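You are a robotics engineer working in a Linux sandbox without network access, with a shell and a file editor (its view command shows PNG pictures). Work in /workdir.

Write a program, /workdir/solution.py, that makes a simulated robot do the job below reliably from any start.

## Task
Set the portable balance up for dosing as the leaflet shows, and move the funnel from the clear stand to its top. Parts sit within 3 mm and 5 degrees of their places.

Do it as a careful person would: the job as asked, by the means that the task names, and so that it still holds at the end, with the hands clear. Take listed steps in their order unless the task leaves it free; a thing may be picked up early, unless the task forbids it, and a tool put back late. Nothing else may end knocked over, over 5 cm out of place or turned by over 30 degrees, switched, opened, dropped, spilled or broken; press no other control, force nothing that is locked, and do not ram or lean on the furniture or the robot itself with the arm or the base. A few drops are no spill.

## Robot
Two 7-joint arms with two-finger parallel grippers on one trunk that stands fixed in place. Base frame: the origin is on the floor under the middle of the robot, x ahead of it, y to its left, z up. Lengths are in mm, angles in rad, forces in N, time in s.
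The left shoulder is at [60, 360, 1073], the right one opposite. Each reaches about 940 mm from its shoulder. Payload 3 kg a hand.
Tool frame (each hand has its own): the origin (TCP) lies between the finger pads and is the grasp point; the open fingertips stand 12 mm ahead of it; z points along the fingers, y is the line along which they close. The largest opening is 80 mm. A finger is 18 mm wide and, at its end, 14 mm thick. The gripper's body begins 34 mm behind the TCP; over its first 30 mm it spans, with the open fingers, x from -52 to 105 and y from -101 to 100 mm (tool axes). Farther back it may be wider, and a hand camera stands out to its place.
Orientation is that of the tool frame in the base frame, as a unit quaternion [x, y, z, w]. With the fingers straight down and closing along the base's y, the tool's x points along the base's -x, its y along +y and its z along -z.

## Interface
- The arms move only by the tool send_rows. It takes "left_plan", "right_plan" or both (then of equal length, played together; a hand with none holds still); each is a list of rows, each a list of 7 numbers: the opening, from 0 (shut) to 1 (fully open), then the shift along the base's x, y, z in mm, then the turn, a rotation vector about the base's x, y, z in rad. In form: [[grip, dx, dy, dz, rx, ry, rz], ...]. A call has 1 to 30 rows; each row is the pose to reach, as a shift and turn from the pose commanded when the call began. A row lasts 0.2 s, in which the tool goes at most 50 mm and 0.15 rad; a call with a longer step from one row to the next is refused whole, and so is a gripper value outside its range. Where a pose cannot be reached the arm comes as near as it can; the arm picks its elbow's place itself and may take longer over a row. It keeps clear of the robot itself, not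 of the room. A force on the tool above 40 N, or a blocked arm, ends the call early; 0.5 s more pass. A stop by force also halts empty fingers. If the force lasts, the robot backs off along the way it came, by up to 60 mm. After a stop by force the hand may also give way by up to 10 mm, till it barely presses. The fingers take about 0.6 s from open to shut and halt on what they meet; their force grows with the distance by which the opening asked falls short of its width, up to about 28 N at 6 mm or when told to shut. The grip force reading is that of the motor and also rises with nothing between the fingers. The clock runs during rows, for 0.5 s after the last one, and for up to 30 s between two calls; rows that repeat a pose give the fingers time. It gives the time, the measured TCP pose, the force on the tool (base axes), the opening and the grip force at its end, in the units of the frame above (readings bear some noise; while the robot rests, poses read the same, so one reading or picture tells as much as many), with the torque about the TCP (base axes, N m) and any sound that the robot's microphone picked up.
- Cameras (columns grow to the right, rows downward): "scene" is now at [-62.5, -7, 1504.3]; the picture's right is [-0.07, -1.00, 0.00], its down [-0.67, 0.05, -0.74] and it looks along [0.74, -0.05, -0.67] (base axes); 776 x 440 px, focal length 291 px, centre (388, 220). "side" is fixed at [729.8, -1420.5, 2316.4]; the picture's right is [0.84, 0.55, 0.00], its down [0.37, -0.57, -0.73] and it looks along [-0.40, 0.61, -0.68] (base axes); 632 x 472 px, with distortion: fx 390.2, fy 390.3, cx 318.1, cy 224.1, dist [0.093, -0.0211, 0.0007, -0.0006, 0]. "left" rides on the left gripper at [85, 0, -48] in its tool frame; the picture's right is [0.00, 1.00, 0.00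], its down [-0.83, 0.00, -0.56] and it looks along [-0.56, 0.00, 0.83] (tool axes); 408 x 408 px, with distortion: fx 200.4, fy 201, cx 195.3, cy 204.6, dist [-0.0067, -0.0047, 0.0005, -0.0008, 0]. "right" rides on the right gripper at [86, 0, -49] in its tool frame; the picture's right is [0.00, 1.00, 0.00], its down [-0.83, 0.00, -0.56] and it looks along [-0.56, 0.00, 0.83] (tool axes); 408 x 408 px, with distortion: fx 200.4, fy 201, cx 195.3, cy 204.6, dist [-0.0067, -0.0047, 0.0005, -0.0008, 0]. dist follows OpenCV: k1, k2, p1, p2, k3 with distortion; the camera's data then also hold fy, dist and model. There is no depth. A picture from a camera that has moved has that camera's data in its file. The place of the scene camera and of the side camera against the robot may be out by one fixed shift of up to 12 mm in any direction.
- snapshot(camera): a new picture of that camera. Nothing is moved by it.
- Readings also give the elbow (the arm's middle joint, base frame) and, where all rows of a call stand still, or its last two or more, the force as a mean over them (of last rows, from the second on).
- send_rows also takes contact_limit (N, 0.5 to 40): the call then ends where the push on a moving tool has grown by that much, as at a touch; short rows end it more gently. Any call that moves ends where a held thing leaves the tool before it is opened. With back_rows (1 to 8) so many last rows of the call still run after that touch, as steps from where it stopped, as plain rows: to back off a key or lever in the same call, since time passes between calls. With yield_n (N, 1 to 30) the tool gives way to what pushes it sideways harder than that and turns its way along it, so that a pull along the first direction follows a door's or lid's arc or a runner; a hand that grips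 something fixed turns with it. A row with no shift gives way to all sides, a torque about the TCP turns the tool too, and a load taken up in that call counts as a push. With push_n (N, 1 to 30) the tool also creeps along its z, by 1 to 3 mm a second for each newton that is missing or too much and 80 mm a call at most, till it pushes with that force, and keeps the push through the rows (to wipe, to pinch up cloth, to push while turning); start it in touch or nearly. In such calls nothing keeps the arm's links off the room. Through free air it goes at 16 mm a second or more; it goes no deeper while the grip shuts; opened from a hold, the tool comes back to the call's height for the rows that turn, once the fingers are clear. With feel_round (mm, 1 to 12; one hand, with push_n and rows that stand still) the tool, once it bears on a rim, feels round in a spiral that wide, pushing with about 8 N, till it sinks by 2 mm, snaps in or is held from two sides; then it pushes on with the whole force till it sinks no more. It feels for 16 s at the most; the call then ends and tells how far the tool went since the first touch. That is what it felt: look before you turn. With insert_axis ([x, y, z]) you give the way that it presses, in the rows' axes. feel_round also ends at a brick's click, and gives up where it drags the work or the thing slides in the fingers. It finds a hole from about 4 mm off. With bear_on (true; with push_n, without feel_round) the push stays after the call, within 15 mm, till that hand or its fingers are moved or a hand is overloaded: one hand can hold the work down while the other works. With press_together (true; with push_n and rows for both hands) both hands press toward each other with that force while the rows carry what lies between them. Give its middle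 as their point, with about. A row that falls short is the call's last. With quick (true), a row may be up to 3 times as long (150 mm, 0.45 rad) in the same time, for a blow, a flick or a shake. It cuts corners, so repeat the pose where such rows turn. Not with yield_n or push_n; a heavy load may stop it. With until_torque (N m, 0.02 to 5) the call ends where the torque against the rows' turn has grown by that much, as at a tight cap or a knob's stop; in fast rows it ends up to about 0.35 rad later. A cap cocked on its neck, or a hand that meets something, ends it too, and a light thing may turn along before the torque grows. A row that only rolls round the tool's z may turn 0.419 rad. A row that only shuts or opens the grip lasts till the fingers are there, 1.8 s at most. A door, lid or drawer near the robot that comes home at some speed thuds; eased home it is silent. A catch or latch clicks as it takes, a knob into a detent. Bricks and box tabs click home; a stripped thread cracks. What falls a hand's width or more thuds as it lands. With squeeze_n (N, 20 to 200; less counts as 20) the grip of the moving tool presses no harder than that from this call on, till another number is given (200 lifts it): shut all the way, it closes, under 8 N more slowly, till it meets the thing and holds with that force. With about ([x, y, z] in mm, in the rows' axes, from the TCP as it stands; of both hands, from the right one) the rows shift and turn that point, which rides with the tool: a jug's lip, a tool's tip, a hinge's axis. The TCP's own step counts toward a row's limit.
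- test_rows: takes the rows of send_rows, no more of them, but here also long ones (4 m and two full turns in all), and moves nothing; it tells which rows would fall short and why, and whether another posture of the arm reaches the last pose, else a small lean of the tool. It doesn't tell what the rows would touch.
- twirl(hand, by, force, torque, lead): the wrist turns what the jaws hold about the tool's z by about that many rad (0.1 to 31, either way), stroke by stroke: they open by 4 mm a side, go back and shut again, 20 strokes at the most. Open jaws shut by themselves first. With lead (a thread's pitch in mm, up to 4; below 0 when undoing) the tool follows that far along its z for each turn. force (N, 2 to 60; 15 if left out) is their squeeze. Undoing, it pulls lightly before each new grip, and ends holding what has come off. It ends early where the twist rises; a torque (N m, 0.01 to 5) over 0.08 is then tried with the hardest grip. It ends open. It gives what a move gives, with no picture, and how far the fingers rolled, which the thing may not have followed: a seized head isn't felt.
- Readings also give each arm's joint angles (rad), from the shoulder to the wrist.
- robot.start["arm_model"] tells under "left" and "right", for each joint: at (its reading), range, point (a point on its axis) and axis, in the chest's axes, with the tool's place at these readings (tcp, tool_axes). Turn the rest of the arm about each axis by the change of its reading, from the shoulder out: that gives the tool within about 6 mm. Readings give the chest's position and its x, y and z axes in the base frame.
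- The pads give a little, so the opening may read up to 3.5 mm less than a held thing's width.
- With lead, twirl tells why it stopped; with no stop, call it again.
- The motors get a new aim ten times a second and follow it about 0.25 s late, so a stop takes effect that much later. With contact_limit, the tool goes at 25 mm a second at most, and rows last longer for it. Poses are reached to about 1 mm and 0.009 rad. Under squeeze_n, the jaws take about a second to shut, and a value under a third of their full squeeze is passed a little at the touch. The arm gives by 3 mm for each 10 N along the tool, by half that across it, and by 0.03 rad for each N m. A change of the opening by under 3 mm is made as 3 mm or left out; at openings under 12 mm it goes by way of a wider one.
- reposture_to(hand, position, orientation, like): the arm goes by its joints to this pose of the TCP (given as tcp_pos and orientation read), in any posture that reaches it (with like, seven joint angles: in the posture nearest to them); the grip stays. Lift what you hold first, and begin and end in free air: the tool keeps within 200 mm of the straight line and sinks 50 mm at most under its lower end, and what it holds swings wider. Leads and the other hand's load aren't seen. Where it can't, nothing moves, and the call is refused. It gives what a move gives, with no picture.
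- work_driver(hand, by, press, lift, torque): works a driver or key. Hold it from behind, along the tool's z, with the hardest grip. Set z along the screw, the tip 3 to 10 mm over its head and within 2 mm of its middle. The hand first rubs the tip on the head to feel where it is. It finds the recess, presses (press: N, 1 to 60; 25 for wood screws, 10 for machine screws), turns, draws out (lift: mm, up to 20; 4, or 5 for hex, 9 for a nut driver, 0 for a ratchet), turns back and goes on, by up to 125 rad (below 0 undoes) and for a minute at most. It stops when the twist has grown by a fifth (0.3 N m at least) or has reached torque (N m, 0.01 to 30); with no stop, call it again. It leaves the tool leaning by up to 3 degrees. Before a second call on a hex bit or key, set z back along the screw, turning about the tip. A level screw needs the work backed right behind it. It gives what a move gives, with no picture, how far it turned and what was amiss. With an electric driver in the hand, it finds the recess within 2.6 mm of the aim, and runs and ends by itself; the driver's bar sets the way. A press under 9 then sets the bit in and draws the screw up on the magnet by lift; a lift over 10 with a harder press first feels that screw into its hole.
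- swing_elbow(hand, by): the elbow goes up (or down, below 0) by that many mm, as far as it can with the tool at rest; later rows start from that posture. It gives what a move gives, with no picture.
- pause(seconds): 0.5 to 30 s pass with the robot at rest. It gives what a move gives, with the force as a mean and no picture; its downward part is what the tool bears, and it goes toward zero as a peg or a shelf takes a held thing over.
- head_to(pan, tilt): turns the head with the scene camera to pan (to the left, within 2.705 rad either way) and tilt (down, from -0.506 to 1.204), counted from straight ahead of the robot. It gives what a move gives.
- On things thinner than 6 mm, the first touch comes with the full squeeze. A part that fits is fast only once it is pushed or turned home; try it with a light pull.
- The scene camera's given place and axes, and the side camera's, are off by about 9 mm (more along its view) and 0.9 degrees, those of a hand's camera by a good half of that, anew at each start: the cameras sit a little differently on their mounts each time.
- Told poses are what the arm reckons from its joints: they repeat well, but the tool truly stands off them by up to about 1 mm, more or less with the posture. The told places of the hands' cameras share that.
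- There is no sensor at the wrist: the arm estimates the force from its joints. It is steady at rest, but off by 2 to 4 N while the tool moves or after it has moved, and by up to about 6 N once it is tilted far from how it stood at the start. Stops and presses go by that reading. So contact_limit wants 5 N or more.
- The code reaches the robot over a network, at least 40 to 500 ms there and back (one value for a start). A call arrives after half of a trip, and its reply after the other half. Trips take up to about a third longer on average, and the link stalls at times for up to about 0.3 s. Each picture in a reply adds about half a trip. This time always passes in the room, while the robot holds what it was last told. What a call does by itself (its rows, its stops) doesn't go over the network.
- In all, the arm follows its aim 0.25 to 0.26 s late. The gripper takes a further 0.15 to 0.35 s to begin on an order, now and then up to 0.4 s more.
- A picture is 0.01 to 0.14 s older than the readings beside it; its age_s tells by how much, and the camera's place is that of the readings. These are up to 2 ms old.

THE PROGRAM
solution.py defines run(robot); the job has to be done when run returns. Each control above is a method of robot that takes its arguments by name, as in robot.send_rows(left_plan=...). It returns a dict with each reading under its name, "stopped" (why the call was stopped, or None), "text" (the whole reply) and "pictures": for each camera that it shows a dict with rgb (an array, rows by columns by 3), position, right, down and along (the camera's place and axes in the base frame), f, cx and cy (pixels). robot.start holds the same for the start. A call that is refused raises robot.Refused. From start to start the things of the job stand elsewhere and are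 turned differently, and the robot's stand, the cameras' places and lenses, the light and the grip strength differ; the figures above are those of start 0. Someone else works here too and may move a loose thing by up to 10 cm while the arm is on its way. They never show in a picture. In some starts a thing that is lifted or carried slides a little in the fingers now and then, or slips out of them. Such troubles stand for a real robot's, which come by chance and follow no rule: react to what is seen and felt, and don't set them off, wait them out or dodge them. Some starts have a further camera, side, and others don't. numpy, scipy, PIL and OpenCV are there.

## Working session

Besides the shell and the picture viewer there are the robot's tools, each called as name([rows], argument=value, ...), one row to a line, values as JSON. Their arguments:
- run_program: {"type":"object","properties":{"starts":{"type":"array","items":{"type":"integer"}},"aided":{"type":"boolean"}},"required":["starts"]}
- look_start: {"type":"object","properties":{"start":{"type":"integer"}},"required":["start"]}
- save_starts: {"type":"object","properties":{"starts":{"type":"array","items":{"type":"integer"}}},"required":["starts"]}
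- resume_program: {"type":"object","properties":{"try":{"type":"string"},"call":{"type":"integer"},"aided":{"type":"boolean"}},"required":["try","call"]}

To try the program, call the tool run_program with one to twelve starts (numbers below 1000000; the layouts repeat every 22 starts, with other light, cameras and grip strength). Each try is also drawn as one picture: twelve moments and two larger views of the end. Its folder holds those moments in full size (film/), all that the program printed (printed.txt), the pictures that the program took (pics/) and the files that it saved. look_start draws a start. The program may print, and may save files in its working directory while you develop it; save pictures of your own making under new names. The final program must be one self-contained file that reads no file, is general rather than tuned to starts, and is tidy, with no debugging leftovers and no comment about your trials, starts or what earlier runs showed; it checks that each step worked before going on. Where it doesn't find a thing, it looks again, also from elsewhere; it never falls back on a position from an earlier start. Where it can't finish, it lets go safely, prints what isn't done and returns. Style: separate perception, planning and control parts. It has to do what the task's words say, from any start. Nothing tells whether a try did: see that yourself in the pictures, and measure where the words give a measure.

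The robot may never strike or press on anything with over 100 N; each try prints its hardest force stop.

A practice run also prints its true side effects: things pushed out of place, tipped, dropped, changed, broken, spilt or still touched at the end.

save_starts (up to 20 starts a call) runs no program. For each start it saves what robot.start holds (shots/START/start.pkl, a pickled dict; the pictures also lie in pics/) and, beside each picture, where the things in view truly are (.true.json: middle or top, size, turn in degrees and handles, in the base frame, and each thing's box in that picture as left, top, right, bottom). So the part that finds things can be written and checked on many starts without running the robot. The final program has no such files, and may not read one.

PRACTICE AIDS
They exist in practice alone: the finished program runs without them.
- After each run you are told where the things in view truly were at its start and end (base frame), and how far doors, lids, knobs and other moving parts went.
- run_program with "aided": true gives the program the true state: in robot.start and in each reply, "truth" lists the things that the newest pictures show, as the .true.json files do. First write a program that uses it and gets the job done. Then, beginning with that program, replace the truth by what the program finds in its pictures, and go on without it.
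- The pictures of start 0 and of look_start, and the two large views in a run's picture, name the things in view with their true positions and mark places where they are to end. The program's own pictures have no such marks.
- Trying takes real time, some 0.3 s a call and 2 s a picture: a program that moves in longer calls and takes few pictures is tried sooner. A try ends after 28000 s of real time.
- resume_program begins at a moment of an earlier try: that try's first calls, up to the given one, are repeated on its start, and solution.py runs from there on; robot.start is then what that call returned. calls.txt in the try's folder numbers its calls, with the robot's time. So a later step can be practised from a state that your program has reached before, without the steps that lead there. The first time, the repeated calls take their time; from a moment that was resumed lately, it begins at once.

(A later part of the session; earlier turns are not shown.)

```bash
cd /workdir && ls -la . src dev && wc -l src/*.py && cat src/a_geometry.py src/b_shapes_core.py src/c_shapes.py
```

```text
.:
total 124
drwxr-xr-x 10 agent agent  4096 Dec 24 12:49 .
drwxr-xr-x 22 root  root   4096 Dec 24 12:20 ..
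drwxr-xr-x  2 agent agent  4096 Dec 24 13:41 __pycache__
drwxr-xr-x  2 agent agent  4096 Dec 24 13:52 dev
drwxr-xr-x  2 agent agent  4096 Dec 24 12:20 pics
drwxr-xr-x 27 agent agent  4096 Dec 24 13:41 runs
drwxr-xr-x 24 agent agent  4096 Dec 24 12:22 shots
-rw-r--r--  1 agent agent 75368 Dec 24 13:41 solution.py
drwxr-xr-x  2 agent agent  4096 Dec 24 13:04 src
drwxr-xr-x  3 agent agent  4096 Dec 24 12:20 start0
-rw-r--r--  1 agent agent   696 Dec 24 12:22 truth.py
drwxr-xr-x  2 agent agent  4096 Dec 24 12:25 v

dev:
total 140
drwxr-xr-x  2 agent agent  4096 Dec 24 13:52 .
drwxr-xr-x 10 agent agent  4096 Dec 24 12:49 ..
-rw-r--r--  1 agent agent  3703 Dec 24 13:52 bench.py
-rwxr-xr-x  1 agent agent   149 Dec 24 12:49 build.sh
-rw-r--r--  1 agent agent   683 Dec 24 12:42 crop.py
-rw-r--r--  1 agent agent   393 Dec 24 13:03 ev.py
-rw-r--r--  1 agent agent   472 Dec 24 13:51 evraw.py
-rw-r--r--  1 agent agent   104 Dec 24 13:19 lax.py
-rwxr-xr-x  1 agent agent   369 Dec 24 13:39 lg.sh
-rw-r--r--  1 agent agent  2587 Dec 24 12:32 lib0.py
-rw-r--r--  1 agent agent  1006 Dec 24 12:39 m1.pkl
-rw-r--r--  1 agent agent  2562 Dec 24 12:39 m1.py
-rw-r--r--  1 agent agent 12706 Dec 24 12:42 m2.pkl
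-rw-r--r--  1 agent agent  2978 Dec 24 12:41 m2.py
-rw-r--r--  1 agent agent  3776 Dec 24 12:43 m3.py
-rw-r--r--  1 agent agent  5221 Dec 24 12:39 metro.py
-rw-r--r--  1 agent agent   604 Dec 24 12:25 mont.py
-rw-r--r--  1 agent agent  3250 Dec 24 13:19 off.py
-rw-r--r--  1 agent agent   527 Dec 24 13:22 ov.py
-rw-r--r--  1 agent agent   144 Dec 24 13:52 t1.py
-rw-r--r--  1 agent agent  1197 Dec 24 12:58 t_cal.py
-rw-r--r--  1 agent agent   930 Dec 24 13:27 t_held.py
-rw-r--r--  1 agent agent  1437 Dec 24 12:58 t_plan.py
-rw-r--r--  1 agent agent   426 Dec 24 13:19 t_rack.py
-rw-r--r--  1 agent agent   562 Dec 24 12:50 t_search.py
-rw-r--r--  1 agent agent   782 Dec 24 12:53 t_vial.py
-rw-r--r--  1 agent agent  5117 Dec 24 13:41 trace.py
-rw-r--r--  1 agent agent  1415 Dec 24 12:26 vis.py
-rw-r--r--  1 agent agent  1345 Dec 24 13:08 x_slide.py
-rw-r--r--  1 agent agent  1058 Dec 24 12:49 x_survey.py

src:
total 92
drwxr-xr-x  2 agent agent  4096 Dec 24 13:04 .
drwxr-xr-x 10 agent agent  4096 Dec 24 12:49 ..
-rw-r--r--  1 agent agent  4599 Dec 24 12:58 a_geometry.py
-rw-r--r--  1 agent agent  4962 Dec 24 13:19 b_shapes_core.py
-rw-r--r--  1 agent agent  7359 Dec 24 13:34 c_shapes.py
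-rw-r--r--  1 agent agent  8114 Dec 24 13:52 d_perception_core.py
-rw-r--r--  1 agent agent  7762 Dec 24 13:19 e_fit.py
-rw-r--r--  1 agent agent  7339 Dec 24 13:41 e_scene.py
-rw-r--r--  1 agent agent  3986 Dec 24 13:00 f_planning_core.py
-rw-r--r--  1 agent agent  9320 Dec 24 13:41 f_planning_more.py
-rw-r--r--  1 agent agent  4011 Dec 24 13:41 g_control.py
-rw-r--r--  1 agent agent 13113 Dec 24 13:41 h_job.py
  137 src/a_geometry.py
  109 src/b_shapes_core.py
  143 src/c_shapes.py
  164 src/d_perception_core.py
  155 src/e_fit.py
  145 src/e_scene.py
   82 src/f_planning_core.py
  199 src/f_planning_more.py
   92 src/g_control.py
  281 src/h_job.py
 1507 total
"""Sets a portable balance up for dosing, in the order of its leaflet.

The pan goes on the spindle, the vial into the pan, the four panes between the posts, the lid on
the posts, the black cup into the lid's collar and the funnel into the cup.

The file has five parts: geometry, the shapes of the things, perception, planning and control,
followed by the job itself. Lengths are in mm, angles in degrees and forces in N. A pose is a 4 x 4
matrix in the robot's base frame.
"""
import functools
import itertools
from dataclasses import dataclass

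import cv2
import numpy as np
from scipy.linalg import block_diag
from scipy.ndimage import gaussian_filter1d, maximum_filter
from scipy.spatial import ConvexHull
from scipy.spatial.transform import Rotation

# ======================================================================================
# Geometry
# ======================================================================================

X, Y, Z = np.eye(3)


def unit(v):
    v = np.asarray(v, float)
    return v / np.maximum(np.linalg.norm(v, axis=-1, keepdims=True), 1e-12)


def turn(axis, degrees):
    return Rotation.from_rotvec(np.radians(degrees) * unit(axis)).as_matrix()


def rotvec(rotation):
    return Rotation.from_matrix(rotation).as_rotvec()


def frame(position=(0, 0, 0), rotation=np.eye(3)):
    pose = np.eye(4)
    pose[:3, :3], pose[:3, 3] = rotation, position
    return pose


def upright(position, yaw=0.0):
    return frame(position, turn(Z, yaw))


def inverse(pose):
    return frame(-pose[:3, :3].T @ pose[:3, 3], pose[:3, :3].T)


def apply(pose, points):
    return np.asarray(points, float) @ pose[:3, :3].T + pose[:3, 3]


def shifted(pose, by):
    return frame(pose[:3, 3] + by, pose[:3, :3])


def raised(pose, by):
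    return shifted(pose, by * Z)


def nudged(pose, twist):
    """The pose shifted by twist[:3] and turned about its origin by twist[3:] (rad), in its own axes."""
    return pose @ frame(twist[:3], Rotation.from_rotvec(twist[3:]).as_matrix())


def twist_between(pose, other):
    step = inverse(pose) @ other
    return np.r_[step[:3, 3], rotvec(step[:3, :3])]


def yaw_of(pose):
    return np.degrees(np.arctan2(pose[1, 0], pose[0, 0]))


def lean_of(pose):
    return np.degrees(np.arccos(np.clip(pose[2, 2], -1, 1)))


def wrap(degrees, period=360.0):
    return (degrees + period / 2) % period - period / 2


def distance(pose, other):
    return np.linalg.norm(pose[:3, 3] - other[:3, 3])


class Solid:
    """A convex body, given by its corners."""

    def __init__(self, corners):
        self.corners = np.asarray(corners, float)
        self.hull = ConvexHull(self.corners)
        planes = np.unique(self.hull.equations.round(4), axis=0)
        self.normals, self.offsets = planes[:, :3], planes[:, 3]
        self.centre = (self.corners.min(0) + self.corners.max(0)) / 2
        self.radius = np.linalg.norm(self.corners - self.centre, axis=1).max()

    def gap(self, points):
        """A lower bound of each point's distance from the body; below zero inside it."""
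        return (points @ self.normals.T + self.offsets).max(axis=1)

    def cuts(self, starts, ends, grown=0.0):
        """Whether each line from start to end passes through the body, grown on all sides."""
        a = starts @ self.normals.T + self.offsets - grown
        b = ends @ self.normals.T + self.offsets - grown
        crossing = a / np.where(a == b, 1e-12, a - b)
        enter = np.where((a > 0) & (b <= 0), crossing, 0).max(axis=1)
        leave = np.where((a <= 0) & (b > 0), crossing, 1).min(axis=1)
        return (enter < leave) & ~((a > 0) & (b > 0)).any(axis=1)

    def skin(self):
        """Points all over the surface."""
        spacing, points = np.clip(self.radius / 14, 5, 14), []
        for a, b, c in self.corners[self.hull.simplices]:
            n = int(2 * max(map(np.linalg.norm, (a - b, b - c, c - a))) / spacing) + 1
            i, j = np.nonzero(np.add.outer(np.arange(n + 1), np.arange(n + 1)) <= n)
            points.append(a + np.outer(i / n, b - a) + np.outer(j / n, c - a))
        points = np.vstack([self.corners] + points)
        _, first = np.unique(np.floor(points / spacing), axis=0, return_index=True)
        return points[first]


def box(xs, ys, zs):
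    return Solid(list(itertools.product(xs, ys, zs)))


def drum(*profile):
    """A convex solid of revolution about z; the profile lists (radius, height)."""
    angles = np.linspace(0, 2 * np.pi, 16, endpoint=False)
    return Solid([(r * np.cos(a), r * np.sin(a), z) for r, z in profile for a in angles])


# ======================================================================================
# Shapes
# ======================================================================================

# What sets an edge off in a picture: any change, or the thing's being darker, lighter,
# greener or redder than what lies beside it.
ANY, DARK, LIGHT, GREEN, RED = range(5)

EDGE = np.dtype([("point", float, 3), ("tangent", float, 3), ("outward", float, 3),
                 ("faces", float, (2, 3)), ("cue", int), ("width", float), ("outline", bool)])
EDGE_SPACING = 3.0


def edge_points(points, tangent, outward, faces, cue, width, outline):
    edges = np.zeros(len(points), EDGE)
    edges["point"], edges["tangent"], edges["outward"] = points, unit(tangent), unit(outward)
    edges["faces"][:, 0], edges["faces"][:, 1] = faces
    edges["cue"], edges["width"], edges["outline"] = cue, width, outline
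    return edges


def moved(edges, pose):
    edges = edges.copy()
    edges["point"] = apply(pose, edges["point"])
    for key in ("tangent", "outward", "faces"):
        edges[key] = edges[key] @ pose[:3, :3].T
    return edges


def along(a, b):
    a, b = np.asarray(a, float), np.asarray(b, float)
    n = max(1, round(np.linalg.norm(b - a) / EDGE_SPACING))
    return a + np.outer((np.arange(n) + 0.5) / n, b - a), b - a


def corner(a, b, face, other_face, cue):
    """A straight edge between two faces, which counts where it is part of the outline."""
    return edge_points(*along(a, b), np.add(face, other_face), (face, other_face), cue, 0, True)


def border(a, b, face, outward, cue):
    """The straight border of a patch on a face."""
    return edge_points(*along(a, b), outward, (face, face), cue, 0, False)


def stripe(a, b, face, width, cue):
    """A narrow straight line on a face, or in free air if the face is zero."""
    return edge_points(*along(a, b), Z, (face, face), cue, width, False)


def ring(radius, height, face, cue, width=0.0, outline=False, inward=False):
    """A circle about z on a level face (1 up, -1 down, 0 in glass)."""
    angles = np.linspace(0, 2 * np.pi, round(2 * np.pi * radius / 2.0), endpoint=False)
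    radial = np.c_[np.cos(angles), np.sin(angles), 0 * angles]
    outward = radial + face * Z if outline else -radial if inward else radial
    return edge_points(radius * radial + height * Z, np.cross(Z, radial), outward,
                       (face * Z, radial if outline else face * Z), cue, width, outline)


def wall_outline(low, high, cue, eye):
    """The two lines along which the eye grazes a round wall between two (radius, height) points."""
    (r0, z0), (r1, z1) = low, high
    grazing = (r0 + (eye[2] - z0) * (r1 - r0) / (z1 - z0)) / max(np.hypot(eye[0], eye[1]), 1e-6)
    if abs(grazing) > 0.97:
        return []
    lines = []
    for sign in (1, -1):
        angle = np.arctan2(eye[1], eye[0]) + sign * np.arccos(grazing)
        radial = np.array([np.cos(angle), np.sin(angle), 0])
        lines.append(border(r0 * radial + z0 * Z, r1 * radial + z1 * Z, 0 * Z, radial, cue))
    return lines


class Shape:
    """What a thing looks like and the room that it takes, in its own frame (z up from its foot).

    The marks are the few level edges by which it is sought from above. It looks the same after a
    turn by the period, which is zero for a round thing."""

    def __init__(self, name, solids, edges=(), walls=(), marks=(), opaque=True, period=360):
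        self.name, self.solids, self.walls = name, solids, walls
        self.edges, self.marks = (np.concatenate([np.zeros(0, EDGE), *e]) for e in (edges, marks))
        self.opaque, self.period = opaque, period
        self.corners = np.vstack([solid.corners for solid in solids])
        self.height = self.corners[:, 2].max()
        self.centres = np.array([solid.centre for solid in solids])
        self.radii = np.array([solid.radius for solid in solids])

    def edges_seen_from(self, eye):
        edges = np.concatenate([self.edges] + [line for wall in self.walls
                                               for line in wall_outline(*wall, eye)])
        sight = unit(eye - edges["point"])
        facing = np.einsum("nfk,nk->nf", edges["faces"], sight)
        in_air = ~edges["faces"].any(axis=(1, 2))
        on_outline = (facing.max(axis=1) > 0) & (facing.min(axis=1) < 0)
        edges = edges[np.where(edges["outline"], on_outline, in_air | (facing[:, 0] > 0.2))]
        if self.opaque and len(edges):
            sight = unit(eye - edges["point"])
            starts = edges["point"] + 1.0 * sight
            behind = edges["point"] + 1.5 * edges["outward"] - 2.0 * sight
            hidden = np.zeros(len(edges), bool)
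            for solid in self.solids:
                hidden |= solid.cuts(starts, eye[None], -0.4)
                if not self.period:
                    hidden |= edges["outline"] & solid.cuts(behind, behind - 100 * sight)
            edges = edges[~hidden]
        return edges
SIDES = ((X, Y), (Y, -X), (-X, -Y), (-Y, X))
DECK, POST_TOP, POST_INNER, POST_OUTER, SLOT = 45.7, 146.0, 49.2, 63.2, 57.1
RACK_SLOTS = [frame((0, y, 8.0)) for y in (-60, -20, 20, 60)]


def balance_shape():
    """The origin lies under the spindle, and the display is on the side of -x."""
    body = [(x, k * y, z) for k in (-1, 1) for x, y, z in
            ((-136, 76, 0), (76, 76, 0), (-136, 74, 19), (76, 76, 25), (-76, 70, 43), (-68, 70, DECK),
             (70, 70, DECK))]
    solids, edges = [Solid(body)], []
    faces = ((POST_OUTER, 1), (POST_INNER, -1))
    for u, v in SIDES:
        solids.append(Solid([a * u + b * v + z * Z for a, _ in faces for b, _ in faces
                             for z in (DECK, POST_TOP)]))
        for (a, out_a), (b, out_b) in itertools.product(faces, faces):
            foot = a * u + b * v
            edges.append(corner(foot + (DECK + 2) * Z, foot + (POST_TOP - 3) * Z, out_a * u, out_b * v, DARK))
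        for p, q in ((u, v), (v, u)):
            foot = SLOT * p + POST_INNER * q
            edges.append(stripe(foot + (DECK + 4) * Z, foot + (POST_TOP - 8) * Z, -q, 4, DARK))
    tray = [border(47.2 * u - 40 * v + DECK * Z, 47.2 * u + 40 * v + DECK * Z, Z, u, DARK) for u, v in SIDES]
    high, low, left, right = np.array([-86.95, 0, 39.65]), np.array([-112.35, 0, 29.7]), 57.3 * Y, -13.3 * Y
    up = unit(high - low)
    sides = ((high + left, high + right, up), (low + left, low + right, -up),
             (high + left, low + left, Y), (high + right, low + right, -Y))
    display = [border(a, b, np.cross(up, Y), outward, DARK) for a, b, outward in sides]
    green = [border((a - 2 * outward) * (1, 1, 0) + 35 * Z, (b - 2 * outward) * (1, 1, 0) + 35 * Z, Z,
                    outward, GREEN) for a, b, outward in sides]
    return Shape("balance", solids, edges + tray + display + [ring(12.8, 47, 1, ANY)], marks=green + tray)


def pan_shape():
    return Shape("pan", [drum((28, 0), (28, 13)), drum((16.5, 13), (16.5, 26))],
                 [ring(27.65, 0.6, -1, DARK, outline=True), ring(27.65, 12.7, 1, DARK, outline=True),
                  ring(15.9, 26, 1, DARK, outline=True)],
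                 [((27.65, 2), (27.65, 12), DARK), ((16.2, 15), (16.2, 25), DARK)],
                 [ring(28.5, 7, 1, DARK)], period=0)


def vial_shape():
    rim = ring(8.75, 57.3, 1, LIGHT, width=2.5)
    return Shape("vial", [drum((12.4, 0), (12.4, 39), (9.5, 57))],
                 [rim, ring(12.3, 19.8, -1, RED, outline=True)],
                 [((12.1, 3), (12.1, 17), GREEN), ((12.5, 21), (12.5, 34), ANY), ((11.8, 39), (8.8, 47), GREEN)],
                 [rim], opaque=False, period=0)


def pane_shape():
    """The pane spans x and z. Its green edges show from outside, and through the glass from either side."""
    edges = []
    for k, z in ((-1, 1.1), (1, 96.9)):
        edges += [stripe((-51, 0, z), (51, 0, z), face, 3.5, GREEN) for face in (k * Z, Y, -Y)]
        edges += [stripe((k * 52.8, 0, 5), (k * 52.8, 0, 93), face, 2.5, GREEN) for face in (k * X, Y, -Y)]
        edges += 4 * [border((j * 53, 0, z - 1), (j * 53, 0, z + 1), face, j * X, GREEN)
                      for j in (-1, 1) for face in (Y, -Y)]
    top = stripe((-51, 0, 96.9), (51, 0, 96.9), Z, 3.5, GREEN)
    return Shape("pane", [box((-53, 53), (-1.5, 1.5), (0, 98))], edges, marks=[top], opaque=False, period=180)


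def rack_shape():
    """The panes stand across y."""
    edges, marks = [], []
    for (u, v), (out, half) in zip(SIDES, 2 * ((42, 82), (84, 40))):
        a, b = out * u - half * v, out * u + half * v
        edges += [corner(a + 6.3 * Z, b + 6.3 * Z, Z, u, DARK), corner(a, b, -Z, u, DARK)]
        marks.append(border(a + 3 * Z, b + 3 * Z, Z, u, DARK))
    return Shape("rack", [box((-42, 42), (-84, 84), (0, 6.3)), box((-36, 36), (-68, 68), (6.3, 28))],
                 edges, marks=marks, period=180)


def lid_shape():
    lines, edges = [], [ring(24.5, 28.9, 1, LIGHT), ring(17.4, 28.9, 1, DARK)]
    for u, v in SIDES:
        middle, rim = 59.15 * u + 12.8 * Z, 67.9 * u + 12.8 * Z
        lines.append(stripe(middle - 50 * v, middle + 50 * v, Z, 3.5, RED))
        edges.append(corner(rim - 66 * v, rim + 66 * v, Z, u, ANY))
    return Shape("lid", [box((-68, 68), (-68, 68), (0, 12.8)), drum((24.5, 13), (24.5, 29))],
                 lines + edges, marks=lines, period=90)


def cup_shape():
    return Shape("cup", [drum((17, 0), (17, 20)), drum((24, 20), (24, 42))],
                 [ring(23.75, 42, 1, DARK, outline=True), ring(23.75, 20, -1, DARK, outline=True),
                  ring(16.5, 0.8, -1, DARK, outline=True)],
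                 [((23.75, 21), (23.75, 41), DARK), ((16.85, 4), (16.85, 19), DARK)],
                 [ring(25, 32, 1, DARK)], period=0)


def funnel_shape():
    rim = ring(27.1, 91.8, 1, LIGHT, width=2.0)
    return Shape("funnel", [drum((4.2, 0), (4.2, 44)), drum((4.2, 44), (26, 80), (28, 92))], [rim],
                 [((4.1, 2), (4.1, 38), GREEN), ((5, 47), (21.1, 76), GREEN)], [rim], opaque=False, period=0)


@functools.cache
def hand_shape(opening, whole=True):
    """The gripper in the tool frame: whole, or only those parts that its own camera can see."""
    body = [(j * x, k * 102, z) for x, z in ((14, -34), (24, -45), (31, -75), (31, -126))
            for j in (-1, 1) for k in (-1, 1)]
    solids = [Solid(body)]
    if whole:
        solids += [box((-52, -28), (-16, 16), (-92, -52)), box((70, 105), (-16, 16), (-70, -34)),
                   box((28, 70), (-6, 6), (-62, -48)), drum((52, -126), (52, -280))]
    for k in (-1, 1):
        for sections in (((9, 0, 14, 12), (9, 0, 15, -6)), ((9, 5, 16, -6), (11, 9, 27, -34))):
            solids.append(Solid([(j * x, k * (opening / 2 + y), z) for x, *ys, z in sections
                                 for j in (-1, 1) for y in ys]))
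    return Shape("hand", solids)


BALANCE, PAN, VIAL, PANE = balance_shape(), pan_shape(), vial_shape(), pane_shape()
LID, CUP, FUNNEL, RACK = lid_shape(), cup_shape(), funnel_shape(), rack_shape()
STAND = Shape("stand", [box((-72, 72), (-38, 38), (0, 84))], opaque=False)
FOREARM = Shape("forearm", [drum((45, -60), (75, -25), (70, 400))])

BENCH = Shape("bench", [box((450, 1400), (-1200, 1200), (-200, 0))], opaque=False)
BACK_OF_BENCH = Shape("back of the bench", [box((1020, 1400), (-1200, 1200), (0, 400))], opaque=False)

# The height of each thing's foot over the bench while it waits for its turn.
WAITING_HEIGHT = {BALANCE: 0, RACK: 0, LID: 0, PAN: 0, CUP: 64, FUNNEL: 24, VIAL: 0}


@dataclass(eq=False)
class Seat:
    """A part's place on its holder. It enters from straight above, over the given depth."""
    name: str
    part: Shape
    holder: Shape
    pose: np.ndarray
    depth: float


SEATS = [Seat("the pan on the spindle", PAN, BALANCE, upright((0, 0, 49)), 10),
         Seat("the vial in the pan", VIAL, PAN, upright((0, 0, 13)), 13),
         *[Seat(f"the {name} pane in its slots", PANE, BALANCE,
                upright((0, 0, DECK), yaw) @ upright((SLOT, 0, 0), 90), POST_TOP - DECK)
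           for name, yaw in (("back", 0), ("right", -90), ("front", 180), ("left", 90))],
         Seat("the lid on the posts", LID, BALANCE, upright((0, 0, 140)), 6),
         Seat("the cup in the lid's collar", CUP, LID, upright((0, 0, 9.5)), 20),
         Seat("the funnel in the cup", FUNNEL, CUP, upright((0, 0, -30)), 72)]
```

```bash
cd /workdir && cat src/d_perception_core.py src/e_fit.py src/e_scene.py
```

```text
# ======================================================================================
# Perception
# ======================================================================================

@dataclass(eq=False)
class Thing:
    shape: Shape
    pose: np.ndarray

    @property
    def position(self):
        return self.pose[:3, 3]

    def hides(self, points, eye, grown):
        local = inverse(self.pose)
        points, eye = apply(local, points), apply(local, eye[None])
        hidden = np.zeros(len(points), bool)
        for solid in self.shape.solids:
            hidden |= solid.cuts(points, eye, grown)
        return hidden


class Load:
    """A held thing and its pose in the tool frame."""

    def __init__(self, thing, meant, in_hand):
        self.thing, self.meant, self.in_hand = thing, meant, in_hand
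        self.square_to_pads()

    def square_to_pads(self):
        """The pads centre the thing, and let it slide and swivel only in their own plane."""
        slip = twist_between(np.eye(4), self.in_hand @ inverse(self.meant))
        self.in_hand = nudged(np.eye(4), slip * (1, 0, 1, 0, 1, 0)) @ self.meant


def joined(store, contents):
    """One thing that stands for a store with what it holds."""
    members = [(thing.shape, inverse(store.pose) @ thing.pose) for thing in (store, *contents)]
    return Thing(Shape(store.shape.name, store.shape.solids, [moved(shape.edges, pose) for shape, pose in members],
                       marks=[moved(shape.marks, pose) for shape, pose in members]), store.pose)


class View:
    """A picture, the camera that took it and what stood in its way."""

    def __init__(self, camera, picture, mount, blockers=()):
        self.camera, self.blockers = camera, list(blockers)
        axes = np.array([picture[k] for k in ("right", "down", "along")], float).T
        self.told = frame(picture["position"], Rotation.from_matrix(axes).as_matrix())
        self.pose = self.told @ mount
        self.focal = np.array([picture["f"], picture.get("fy", picture["f"])], float)
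        self.middle = np.array([picture["cx"], picture["cy"]], float)
        self.lens = np.array(picture.get("dist", np.zeros(5)), float)
        rgb = np.asarray(picture["rgb"], np.float32)[..., :3]
        self.size = np.array(rgb.shape[1::-1])
        self.rgb = rgb / self.white_point(rgb)

    @staticmethod
    def white_point(rgb):
        """The colour of the bright, plain surfaces that fill most of a picture."""
        pixels = rgb[::3, ::3].reshape(-1, 3)
        brightness = pixels.sum(axis=1)
        low, high = np.percentile(brightness, (50, 90))
        return np.median(pixels[(brightness >= low) & (brightness <= high)], axis=0).clip(20)

    @property
    def eye(self):
        return self.pose[:3, 3]

    def project(self, points):
        """Pixels of points in the base frame, and their depths."""
        local = (points - self.eye) @ self.pose[:3, :3]
        depth = local[..., 2]
        x, y = np.moveaxis((local[..., :2] / np.maximum(depth, 1.0)[..., None]).clip(-2, 2), -1, 0)
        k1, k2, p1, p2, k3 = self.lens
        r2 = x * x + y * y
        radial = 1 + r2 * (k1 + r2 * (k2 + r2 * k3))
        flat = np.stack([x * radial + 2 * p1 * x * y + p2 * (r2 + 2 * x * x),
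                         y * radial + 2 * p2 * x * y + p1 * (r2 + 2 * y * y)], axis=-1)
        return flat * self.focal + self.middle, depth

    def shows(self, pixels, depth, margin=3):
        return (depth > 20) & (pixels > margin).all(-1) & (pixels < self.size - 1 - margin).all(-1)

    def clear(self, points, others=()):
        """Whether each point is in the picture, with nothing opaque before it and no finger just behind it."""
        seen = self.shows(*self.project(points))
        behind = points + 40 * unit(points - self.eye)
        for things, ends, grown in ((self.blockers, behind, 2.5), (others, points, -0.5)):
            for thing in things:
                if thing.shape.opaque and seen.any():
                    seen[seen] = ~thing.hides(ends[seen], self.eye, grown)
        return seen

    def edges_of(self, thing, others=()):
        """The thing's edges that this view should show, in the base frame."""
        edges = moved(thing.shape.edges_seen_from(apply(inverse(thing.pose), self.eye)), thing.pose)
        return edges[self.clear(edges["point"], [o for o in others if o is not thing])]

    def across(self, edges):
        """For each edge point: its pixel, the outward normal in the picture, how far the pixel moves
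        along that normal for a step of the point, and the pixels for each mm along the edge."""
        pixels, _ = self.project(edges["point"])
        slope = (self.project(edges["point"][:, None] + 0.01 * np.eye(3))[0] - pixels[:, None]) / 0.01
        tangent = np.einsum("nk,nkc->nc", edges["tangent"], slope)
        normal = unit(tangent[:, ::-1] * (1, -1))
        gradient = np.einsum("nkc,nc->nk", slope, normal)
        sign = np.where((gradient * edges["outward"]).sum(axis=1) < 0, -1, 1)[:, None]
        return pixels, normal * sign, gradient * sign, np.linalg.norm(tangent, axis=1)

    def sample(self, pixels):
        pixels = pixels.astype(np.float32)
        return cv2.remap(self.rgb, pixels[..., 0], pixels[..., 1], cv2.INTER_LINEAR,
                         borderMode=cv2.BORDER_REPLICATE)


# For each cue, the mix of red, green and blue that is high on the thing's side of an edge.
CUE_MIX = np.array([[0, 0, 0], [-1 / 3] * 3, [1 / 3] * 3, [-1.2, 1.2, 0], [1, -1, 0]])
PROFILE_STEP = 0.5
FAINTEST_EDGE = 0.007


def edge_responses(view, edges, pixels, normals, scale, reach):
    """How well the picture matches each edge point at offsets along its normal, up to reach pixels."""
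    half_width = np.maximum(edges["width"] * scale / 2, 1.0) / PROFILE_STEP
    n = int(reach / PROFILE_STEP)
    pad = int(half_width.max()) + 6
    offsets = np.arange(-n - pad, n + pad + 1) * PROFILE_STEP
    line = pixels[:, None] + offsets[:, None] * normals[:, None]
    sideways = (normals[:, ::-1] * (1, -1))[:, None]
    profile = sum(view.sample(line + k * sideways) for k in (-1, 0, 1)) / 3
    linked = ((np.linalg.norm(np.diff(edges["point"], axis=0), axis=1) < 1.5 * EDGE_SPACING)
              & ((normals[1:] * normals[:-1]).sum(axis=1) > 0.9))
    for _ in range(3):
        evened = np.diff(profile, axis=0) * linked[:, None, None] / 3
        profile[:-1] += evened
        profile[1:] -= evened
    slope = gaussian_filter1d(profile, 0.7 / PROFILE_STEP, axis=1, order=1) / PROFILE_STEP
    fall = -np.einsum("nsc,nc->ns", slope, CUE_MIX[edges["cue"]])
    fall = np.where((edges["cue"] == ANY)[:, None], np.sqrt((slope ** 2).mean(axis=2)), fall)
    index = np.arange(pad, pad + 2 * n + 1)[None]
    half = np.round(half_width).astype(int)[:, None]
    ridge = (np.take_along_axis(fall, index + half, 1) - np.take_along_axis(fall, index - half, 1)) / 2
    return offsets[index[0]], np.where((edges["width"] > 0)[:, None], ridge, fall[:, index[0]])


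def match_edges(view, edges, tolerance):
    """Seeks each edge point in the picture, within some tolerance (pixels) of its expected place.

    Gives the offsets found (nan for none), their weights, and the gradients of View.across."""
    pixels, normals, gradient, stretch = view.across(edges)
    offsets, response = edge_responses(view, edges, pixels, normals,
                                       np.linalg.norm(gradient, axis=1), 2 * tolerance + 1.5)
    before, at, after = response[:, :-2], response[:, 1:-1], response[:, 2:]
    peak = (at > before) & (at >= after) & (at > FAINTEST_EDGE)
    merit = np.where(peak, at * np.exp(-0.5 * (offsets[1:-1] / tolerance) ** 2), 0)
    best = (np.arange(len(edges)), merit.argmax(axis=1))
    before, at, after = before[best], at[best], after[best]
    fine = 0.5 * (before - after) / np.minimum(before - 2 * at + after, -1e-9)
    found = np.where(peak[best], offsets[1:-1][best[1]] + PROFILE_STEP * fine, np.nan)
    firmness = at.clip(1e-6) ** 2 / (at.clip(1e-6) ** 2 + (2.5 * FAINTEST_EDGE) ** 2)
    return found, firmness * np.minimum(stretch, 1.0), gradient


def slack(shift, turn_by, pivot=np.eye(4)):
    """How far a pose may be off: shifts along and turns about the axes of a pivot in the thing's own
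    frame. The result is the covariance of the thing's twist."""
    axes = pivot[:3, :3]
    lever = np.block([[axes, np.cross(pivot[:3, 3], axes.T).T], [0 * axes, axes]])
    spread = lever * np.r_[np.broadcast_to(shift, 3), np.radians(np.broadcast_to(turn_by, 3))]
    return spread @ spread.T


ON_BENCH = slack((8, 8, 0.05), (0.01, 0.01, 8))
IN_RACK = slack((0.3, 0.5, 0.05), (0.5, 0.01, 0.5))
VIEW_SLACK = slack(0.6, 0.1)
MOUNT_SLACK = slack((5, 5, 8), 0.6)
BENCH_SLACK = 15.0
COARSE_TO_FINE = (6, 4, 2.5, 1.5, 1, 0.5)


def pixel_slopes(pose, points, gradient):
    """How each edge point's pixel moves along its normal when the pose is nudged."""
    gradient = gradient @ pose[:3, :3]
    return np.c_[gradient, np.cross(apply(inverse(pose), points), gradient)]


def pixel_tolerance(view, thing, tolerance):
    return float(np.clip(tolerance * view.focal[0] / distance(view.pose, thing.pose), 1, 12))


def fit(views, slacks, others=(), tolerances=COARSE_TO_FINE, loose_views=False, mounts=None):
    """Moves the things, each within about its slack, till their edges lie on those in the pictures.

    Loose views may give a little, too. With mounts, these and the height of the
    bench are fitted as well, and the result is how much higher the bench is than it was taken to be."""
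    things = list(slacks)
    scene = things + [other for other in others if other not in slacks]
    priors = {thing: (thing.pose, slacks[thing]) for thing in things}
    if loose_views:
        priors.update({view: (np.eye(4), VIEW_SLACK) for view in views})
    if mounts:
        priors.update({camera: (np.eye(4), MOUNT_SLACK) for camera in mounts})
    columns = {key: slice(6 * i, 6 * i + 6) for i, key in enumerate(priors)}
    stiffness = block_diag(*[np.linalg.inv(given) for _, given in priors.values()], BENCH_SLACK ** -2)
    state = np.zeros(len(stiffness))
    view_poses = {view: view.told if mounts else view.pose for view in views}

    def current(key):
        return nudged(priors[key][0], state[columns[key]]) if key in priors else np.eye(4)

    def update():
        for thing in things:
            thing.pose = raised(current(thing), state[-1])
        for view in views:
            view.pose = view_poses[view] @ current(view.camera) @ current(view)

    for camera in mounts or ():
        state[columns[camera]] = twist_between(np.eye(4), mounts[camera])
    for tolerance in tolerances:
        blocks = []
        for view, thing in itertools.product(views, things):
            edges = view.edges_of(thing, scene)
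            if len(edges) < 6:
                continue
            pixels = pixel_tolerance(view, thing, tolerance)
            found, weight, gradient = match_edges(view, edges, pixels)
            slopes = np.zeros((len(edges), len(state)))
            slopes[:, columns[thing]] = pixel_slopes(thing.pose, edges["point"], gradient)
            for key in {view, view.camera} & set(priors):
                slopes[:, columns[key]] = -pixel_slopes(view.pose, edges["point"], gradient)
            slopes[:, -1] = gradient[:, 2] if mounts else 0
            seen = np.isfinite(found)
            blocks.append((slopes[seen], found[seen], weight[seen], np.full(seen.sum(), 0.6 * pixels)))
        if not blocks:
            break
        slopes, found, weight, scatter = map(np.concatenate, zip(*blocks))
        step = np.zeros(len(state))
        for loose in (3, 1.5, 1, 1):
            weighted = slopes.T * (weight / (1 + ((found - slopes @ step) / (loose * scatter)) ** 2))
            step = np.linalg.solve(weighted @ slopes + stiffness, weighted @ found - stiffness @ state)
        state += step
        update()
    for camera in mounts or ():
        mounts[camera] = current(camera)
    return state[-1]


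def support(views, thing, others=()):
    """The share of the thing's edges that the pictures show just where they should be."""
    matched, expected = 0.0, 0.0
    for view in views:
        edges = view.edges_of(thing, others)
        if len(edges):
            pixels = pixel_tolerance(view, thing, 0.7)
            found, weight, _ = match_edges(view, edges, pixels)
            matched += np.nansum(weight * np.exp(-(found / pixels) ** 2))
            expected += np.minimum(view.across(edges)[3], 1).sum()
    return matched / (expected + 10)


MAP_STEP = 2.0
DIRECTIONS = 16
CLEAR_CONTRAST = 0.05


def mark_maps(views, grid, cue, width, tolerance):
    """For each direction, a map of how plainly the views show a mark on the level grid of points."""
    total, count = np.zeros((DIRECTIONS, *grid.shape[:2]), np.float32), 0.5
    window = np.ones((2 * round(tolerance / MAP_STEP) + 1,) * 2, np.uint8)
    for view in views:
        coarse = grid[::4, ::4]
        seen = view.clear(coarse.reshape(-1, 3)).reshape(coarse.shape[:2]).astype(np.float32)
        seen = cv2.resize(cv2.erode(seen, np.ones((3, 3))), grid.shape[1::-1], interpolation=cv2.INTER_NEAREST)
        image = cv2.GaussianBlur(view.sample(view.project(grid)[0]) @ CUE_MIX[cue].astype(np.float32), (0, 0), 0.6)

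        def beside(angle):
            offset = (width / 2 + 3) / MAP_STEP * np.array([np.sin(angle), np.cos(angle)])
            return cv2.warpAffine(image, np.c_[np.eye(2), -offset], image.shape[::-1],
                                  borderMode=cv2.BORDER_REPLICATE)

        around = [beside(2 * np.pi * k / DIRECTIONS) for k in range(DIRECTIONS)]
        for k in range(DIRECTIONS):
            out, left, back, right = (around[(k + i * DIRECTIONS // 4) % DIRECTIONS] for i in range(4))
            contrast = image - np.maximum(out, back) if width else back - out
            contrast = np.maximum(contrast - 0.7 * np.abs(left - right), 0)
            total[k] += seen * cv2.dilate(contrast / (contrast + CLEAR_CONTRAST), window)
        count = count + seen
    return total / count


def search(views, shape, foot, area, tolerance, most=5):
    """The likeliest upright poses of the shape, with its foot at that height and within the area
    (least and greatest x and y). Its marks may lie off by the tolerance."""
    pad = int(np.hypot(*shape.marks["point"][:, :2].T).max() / MAP_STEP) + 2
    xs, ys = (np.arange(low - pad * MAP_STEP, high + pad * MAP_STEP, MAP_STEP) for low, high in area)
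    yaws = np.arange(0, shape.period or 1, 4.0)
    size = len(xs) - 2 * pad, len(ys) - 2 * pad
    scores = np.zeros((len(yaws), *size), np.float32)
    kinds = np.c_[shape.marks["point"][:, 2], shape.marks["cue"], shape.marks["width"]].round(1)
    for kind in np.unique(kinds, axis=0):
        marks = shape.marks[(kinds == kind).all(axis=1)]
        marks = marks[::len(marks) // 48 + 1]
        grid = np.stack(np.meshgrid(xs, ys, [foot + kind[0]], indexing="ij"), axis=-1)[:, :, 0]
        maps = mark_maps(views, grid, int(kind[1]), kind[2], tolerance)
        normals = np.cross(marks["tangent"], Z) if kind[2] else marks["outward"]
        for score, yaw in zip(scores, yaws):
            cells = np.round(apply(upright((0, 0, 0), yaw), marks["point"])[:, :2] / MAP_STEP).astype(int) + pad
            angles = np.degrees(np.arctan2(normals[:, 1], normals[:, 0])) + yaw
            for (i, j), k in zip(cells, np.round(angles * DIRECTIONS / 360).astype(int) % DIRECTIONS):
                score += maps[k, i:i + size[0], j:j + size[1]] / len(marks)
    best = cv2.GaussianBlur(scores.max(axis=0), (0, 0), 1.0)
    peaks = np.argwhere(best == maximum_filter(best, size=15))
    peaks = sorted(peaks, key=lambda peak: -best[tuple(peak)])[:most]
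    return [upright((xs[i + pad], ys[j + pad], foot), yaws[scores[:, i, j].argmax()]) for i, j in peaks]




USUAL_BENCH_HEIGHT = 725.0
WORK_AREA = ((540, 1010), (-520, 420))
# The support that a thing needs to count as seen; glass shows fewer of its edges.
ENOUGH_SUPPORT = {"balance": 0.45, "lid": 0.5, "rack": 0.4, "pane": 0.35, "pan": 0.4, "cup": 0.4,
                  "funnel": 0.3, "vial": 0.28}


class Scene:
    """What is known of the bench and the things on it, and of how the cameras sit on the hands."""

    def __init__(self):
        self.bench = USUAL_BENCH_HEIGHT
        self.mounts = {"left": np.eye(4), "right": np.eye(4)}
        self.waiting = {shape: [Thing(shape, np.eye(4))] for shape in WAITING_HEIGHT}
        self.waiting[PANE] = [Thing(PANE, slot) for slot in RACK_SLOTS]
        self.balance, self.rack = self.waiting[BALANCE][0], self.waiting[RACK][0]
        self.stand = Thing(STAND, np.eye(4))
        self.unfound = [self.waiting[shape][0] for shape in WAITING_HEIGHT]
        self.seated = {}

    @property
    def things(self):
        return [*itertools.chain(*self.waiting.values()), *self.seated.values(), self.stand]

    def obstacles(self, *left_out):
        furniture = [Thing(shape, frame(self.bench * Z)) for shape in (BENCH, BACK_OF_BENCH)]
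        return [thing for thing in self.things if thing not in left_out] + furniture

    def holder_of(self, seat):
        return next(thing for thing in (self.balance, *self.seated.values()) if thing.shape is seat.holder)

    def place_of(self, seat):
        return self.holder_of(seat).pose @ seat.pose

    def company(self, thing):
        """The things that move when this one is moved."""
        groups = ([self.balance, *self.seated.values()], [self.rack, *self.waiting[PANE]],
                  [self.stand, *self.waiting[CUP], *self.waiting[FUNNEL]])
        return next((group for group in groups if thing in group), [thing])

    def move(self, thing, pose):
        step = pose @ inverse(thing.pose)
        for member in self.company(thing):
            member.pose = step @ member.pose

    def stand_in(self, thing):
        """A copy of the thing to try poses with; the rack's has the panes in it."""
        return joined(thing, self.waiting[PANE]) if thing is self.rack else Thing(thing.shape, thing.pose)

    def is_seen(self, views, thing, others=None):
        return support(views, thing, others or self.things) >= ENOUGH_SUPPORT[thing.shape.name]

    def calibrate(self, views):
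        """Fits the cameras' mounts and the bench's height to the things that are easy to see."""
        for view in views:
            view.pose = view.told @ self.mounts[view.camera]
        plain = []
        for shape in (BALANCE, RACK, LID, PAN, CUP):
            model = self.stand_in(self.waiting[shape][0]).shape
            plain += [Thing(model, pose) for pose in
                      search(views, model, self.bench + WAITING_HEIGHT[shape], WORK_AREA, 4, 1)]
        for tolerances in ((8, 6, 4, 3, 2), (2, 1.5, 1, 1)):
            self.bench += fit(views, dict.fromkeys(plain, ON_BENCH), (), tolerances, True, self.mounts)
            plain = [thing for thing in plain if self.is_seen(views, thing, plain)]

    def seek(self, views, thing):
        """Searches the whole work area for a waiting thing."""
        model, others = self.stand_in(thing).shape, self.obstacles(thing)
        found = [Thing(model, pose) for pose in
                 search(views, model, self.bench + WAITING_HEIGHT[thing.shape], WORK_AREA, 1.5, 8)]
        for trial in found:
            fit(views, {trial: ON_BENCH}, others, (4, 2.5, 1.5, 1, 0.5))
        best = max(found, key=lambda trial: support(views, trial, others))
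        if not self.is_seen(views, best, others):
            return False
        if thing in self.unfound:
            self.unfound.remove(thing)
            if thing.shape in (CUP, FUNNEL):
                thing.pose = best.pose
                self.place_stand()
        self.move(thing, nearest_like(model, best.pose, thing.pose))
        return True

    def confirm(self, views, thing):
        """Refines a waiting thing's pose, if the views show it about where it was."""
        if thing.shape is PANE and not self.confirm(views, self.rack):
            return False
        trial, others = self.stand_in(thing), self.obstacles(thing)
        if thing.shape is PANE:
            fit(views, {trial: IN_RACK}, others, COARSE_TO_FINE[2:])
        else:
            fit(views, {trial: ON_BENCH}, others)
        if distance(trial.pose, thing.pose) > 8 or not self.is_seen(views, trial, others):
            return False
        if thing in (self.balance, self.rack):
            self.move(thing, trial.pose)
        thing.pose = trial.pose
        return True

    def place_stand(self):
        """Infers the clear stand from the cup and the funnel in it."""
        cup, funnel = self.waiting[CUP][0].position, self.waiting[FUNNEL][0].position
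        (x, y, _), line = (cup + funnel) / 2, cup - funnel
        self.stand.pose = upright((x, y, self.bench), np.degrees(np.arctan2(line[1], line[0])))

    def measure_held(self, views, load, tool, seat):
        """Fits the held part together with its holder, so that the errors common to both drop out."""
        part, holder = load.thing, self.holder_of(seat)
        load.square_to_pads()
        in_fingers = slack((3, 0.5, 3), (0.2, 1.0, 0.15), inverse(load.in_hand))
        trials = [Thing(part.shape, raised(tool @ load.in_hand, -slide)) for slide in (0, 6, 12, 18)]
        for trial in trials:
            fit(views, {trial: in_fingers}, self.things, COARSE_TO_FINE[1:-1])
        part.pose = max(trials, key=lambda trial: support(views, trial, self.things)).pose
        load.in_hand = inverse(tool) @ part.pose
        load.square_to_pads()
        part.pose = tool @ load.in_hand
        slacks = {self.balance: slack((1.5, 1.5, 0.3), (0.1, 0.1, 1)), part: in_fingers}
        slacks.setdefault(holder, slack((1.5, 1.5, 0.7), (0.2, 0.2, 1)))
        before = self.balance.pose
        fit(views, slacks, self.things, COARSE_TO_FINE[1:], True)
        self.balance.pose = upright((*self.balance.position[:2], before[2, 3]), yaw_of(self.balance.pose))
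        load.in_hand = inverse(tool) @ part.pose
        return self.is_seen(views, part) and self.is_seen(views, holder)

    def measure_seated(self, views, part, seat):
        """How far a part that was let go lies from its seat, in mm and degrees; None if it isn't there."""
        part.pose = nearest_like(part.shape, self.place_of(seat), part.pose)
        middle = frame(part.shape.height / 2 * Z)
        fit(views, {self.balance: slack((1.5, 1.5, 0.05), (0.01, 0.01, 1)), part: slack(3, 3, middle)},
            self.things, loose_views=True)
        if not self.is_seen(views, part):
            return None
        miss = twist_between(nearest_like(part.shape, self.place_of(seat), part.pose) @ middle, part.pose @ middle)
        return np.linalg.norm(miss[:3]), np.degrees(np.linalg.norm(miss[3:]))


def nearest_like(shape, place, pose):
    """Of the poses in which the shape fills the place alike, the one that is turned most like the pose."""
    relative = place[:3, :3].T @ pose[:3, :3]
    spin = np.degrees(np.arctan2(relative[1, 0] - relative[0, 1], relative[0, 0] + relative[1, 1]))
    return place @ upright((0, 0, 0), spin - wrap(spin, shape.period) if shape.period else spin)
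```

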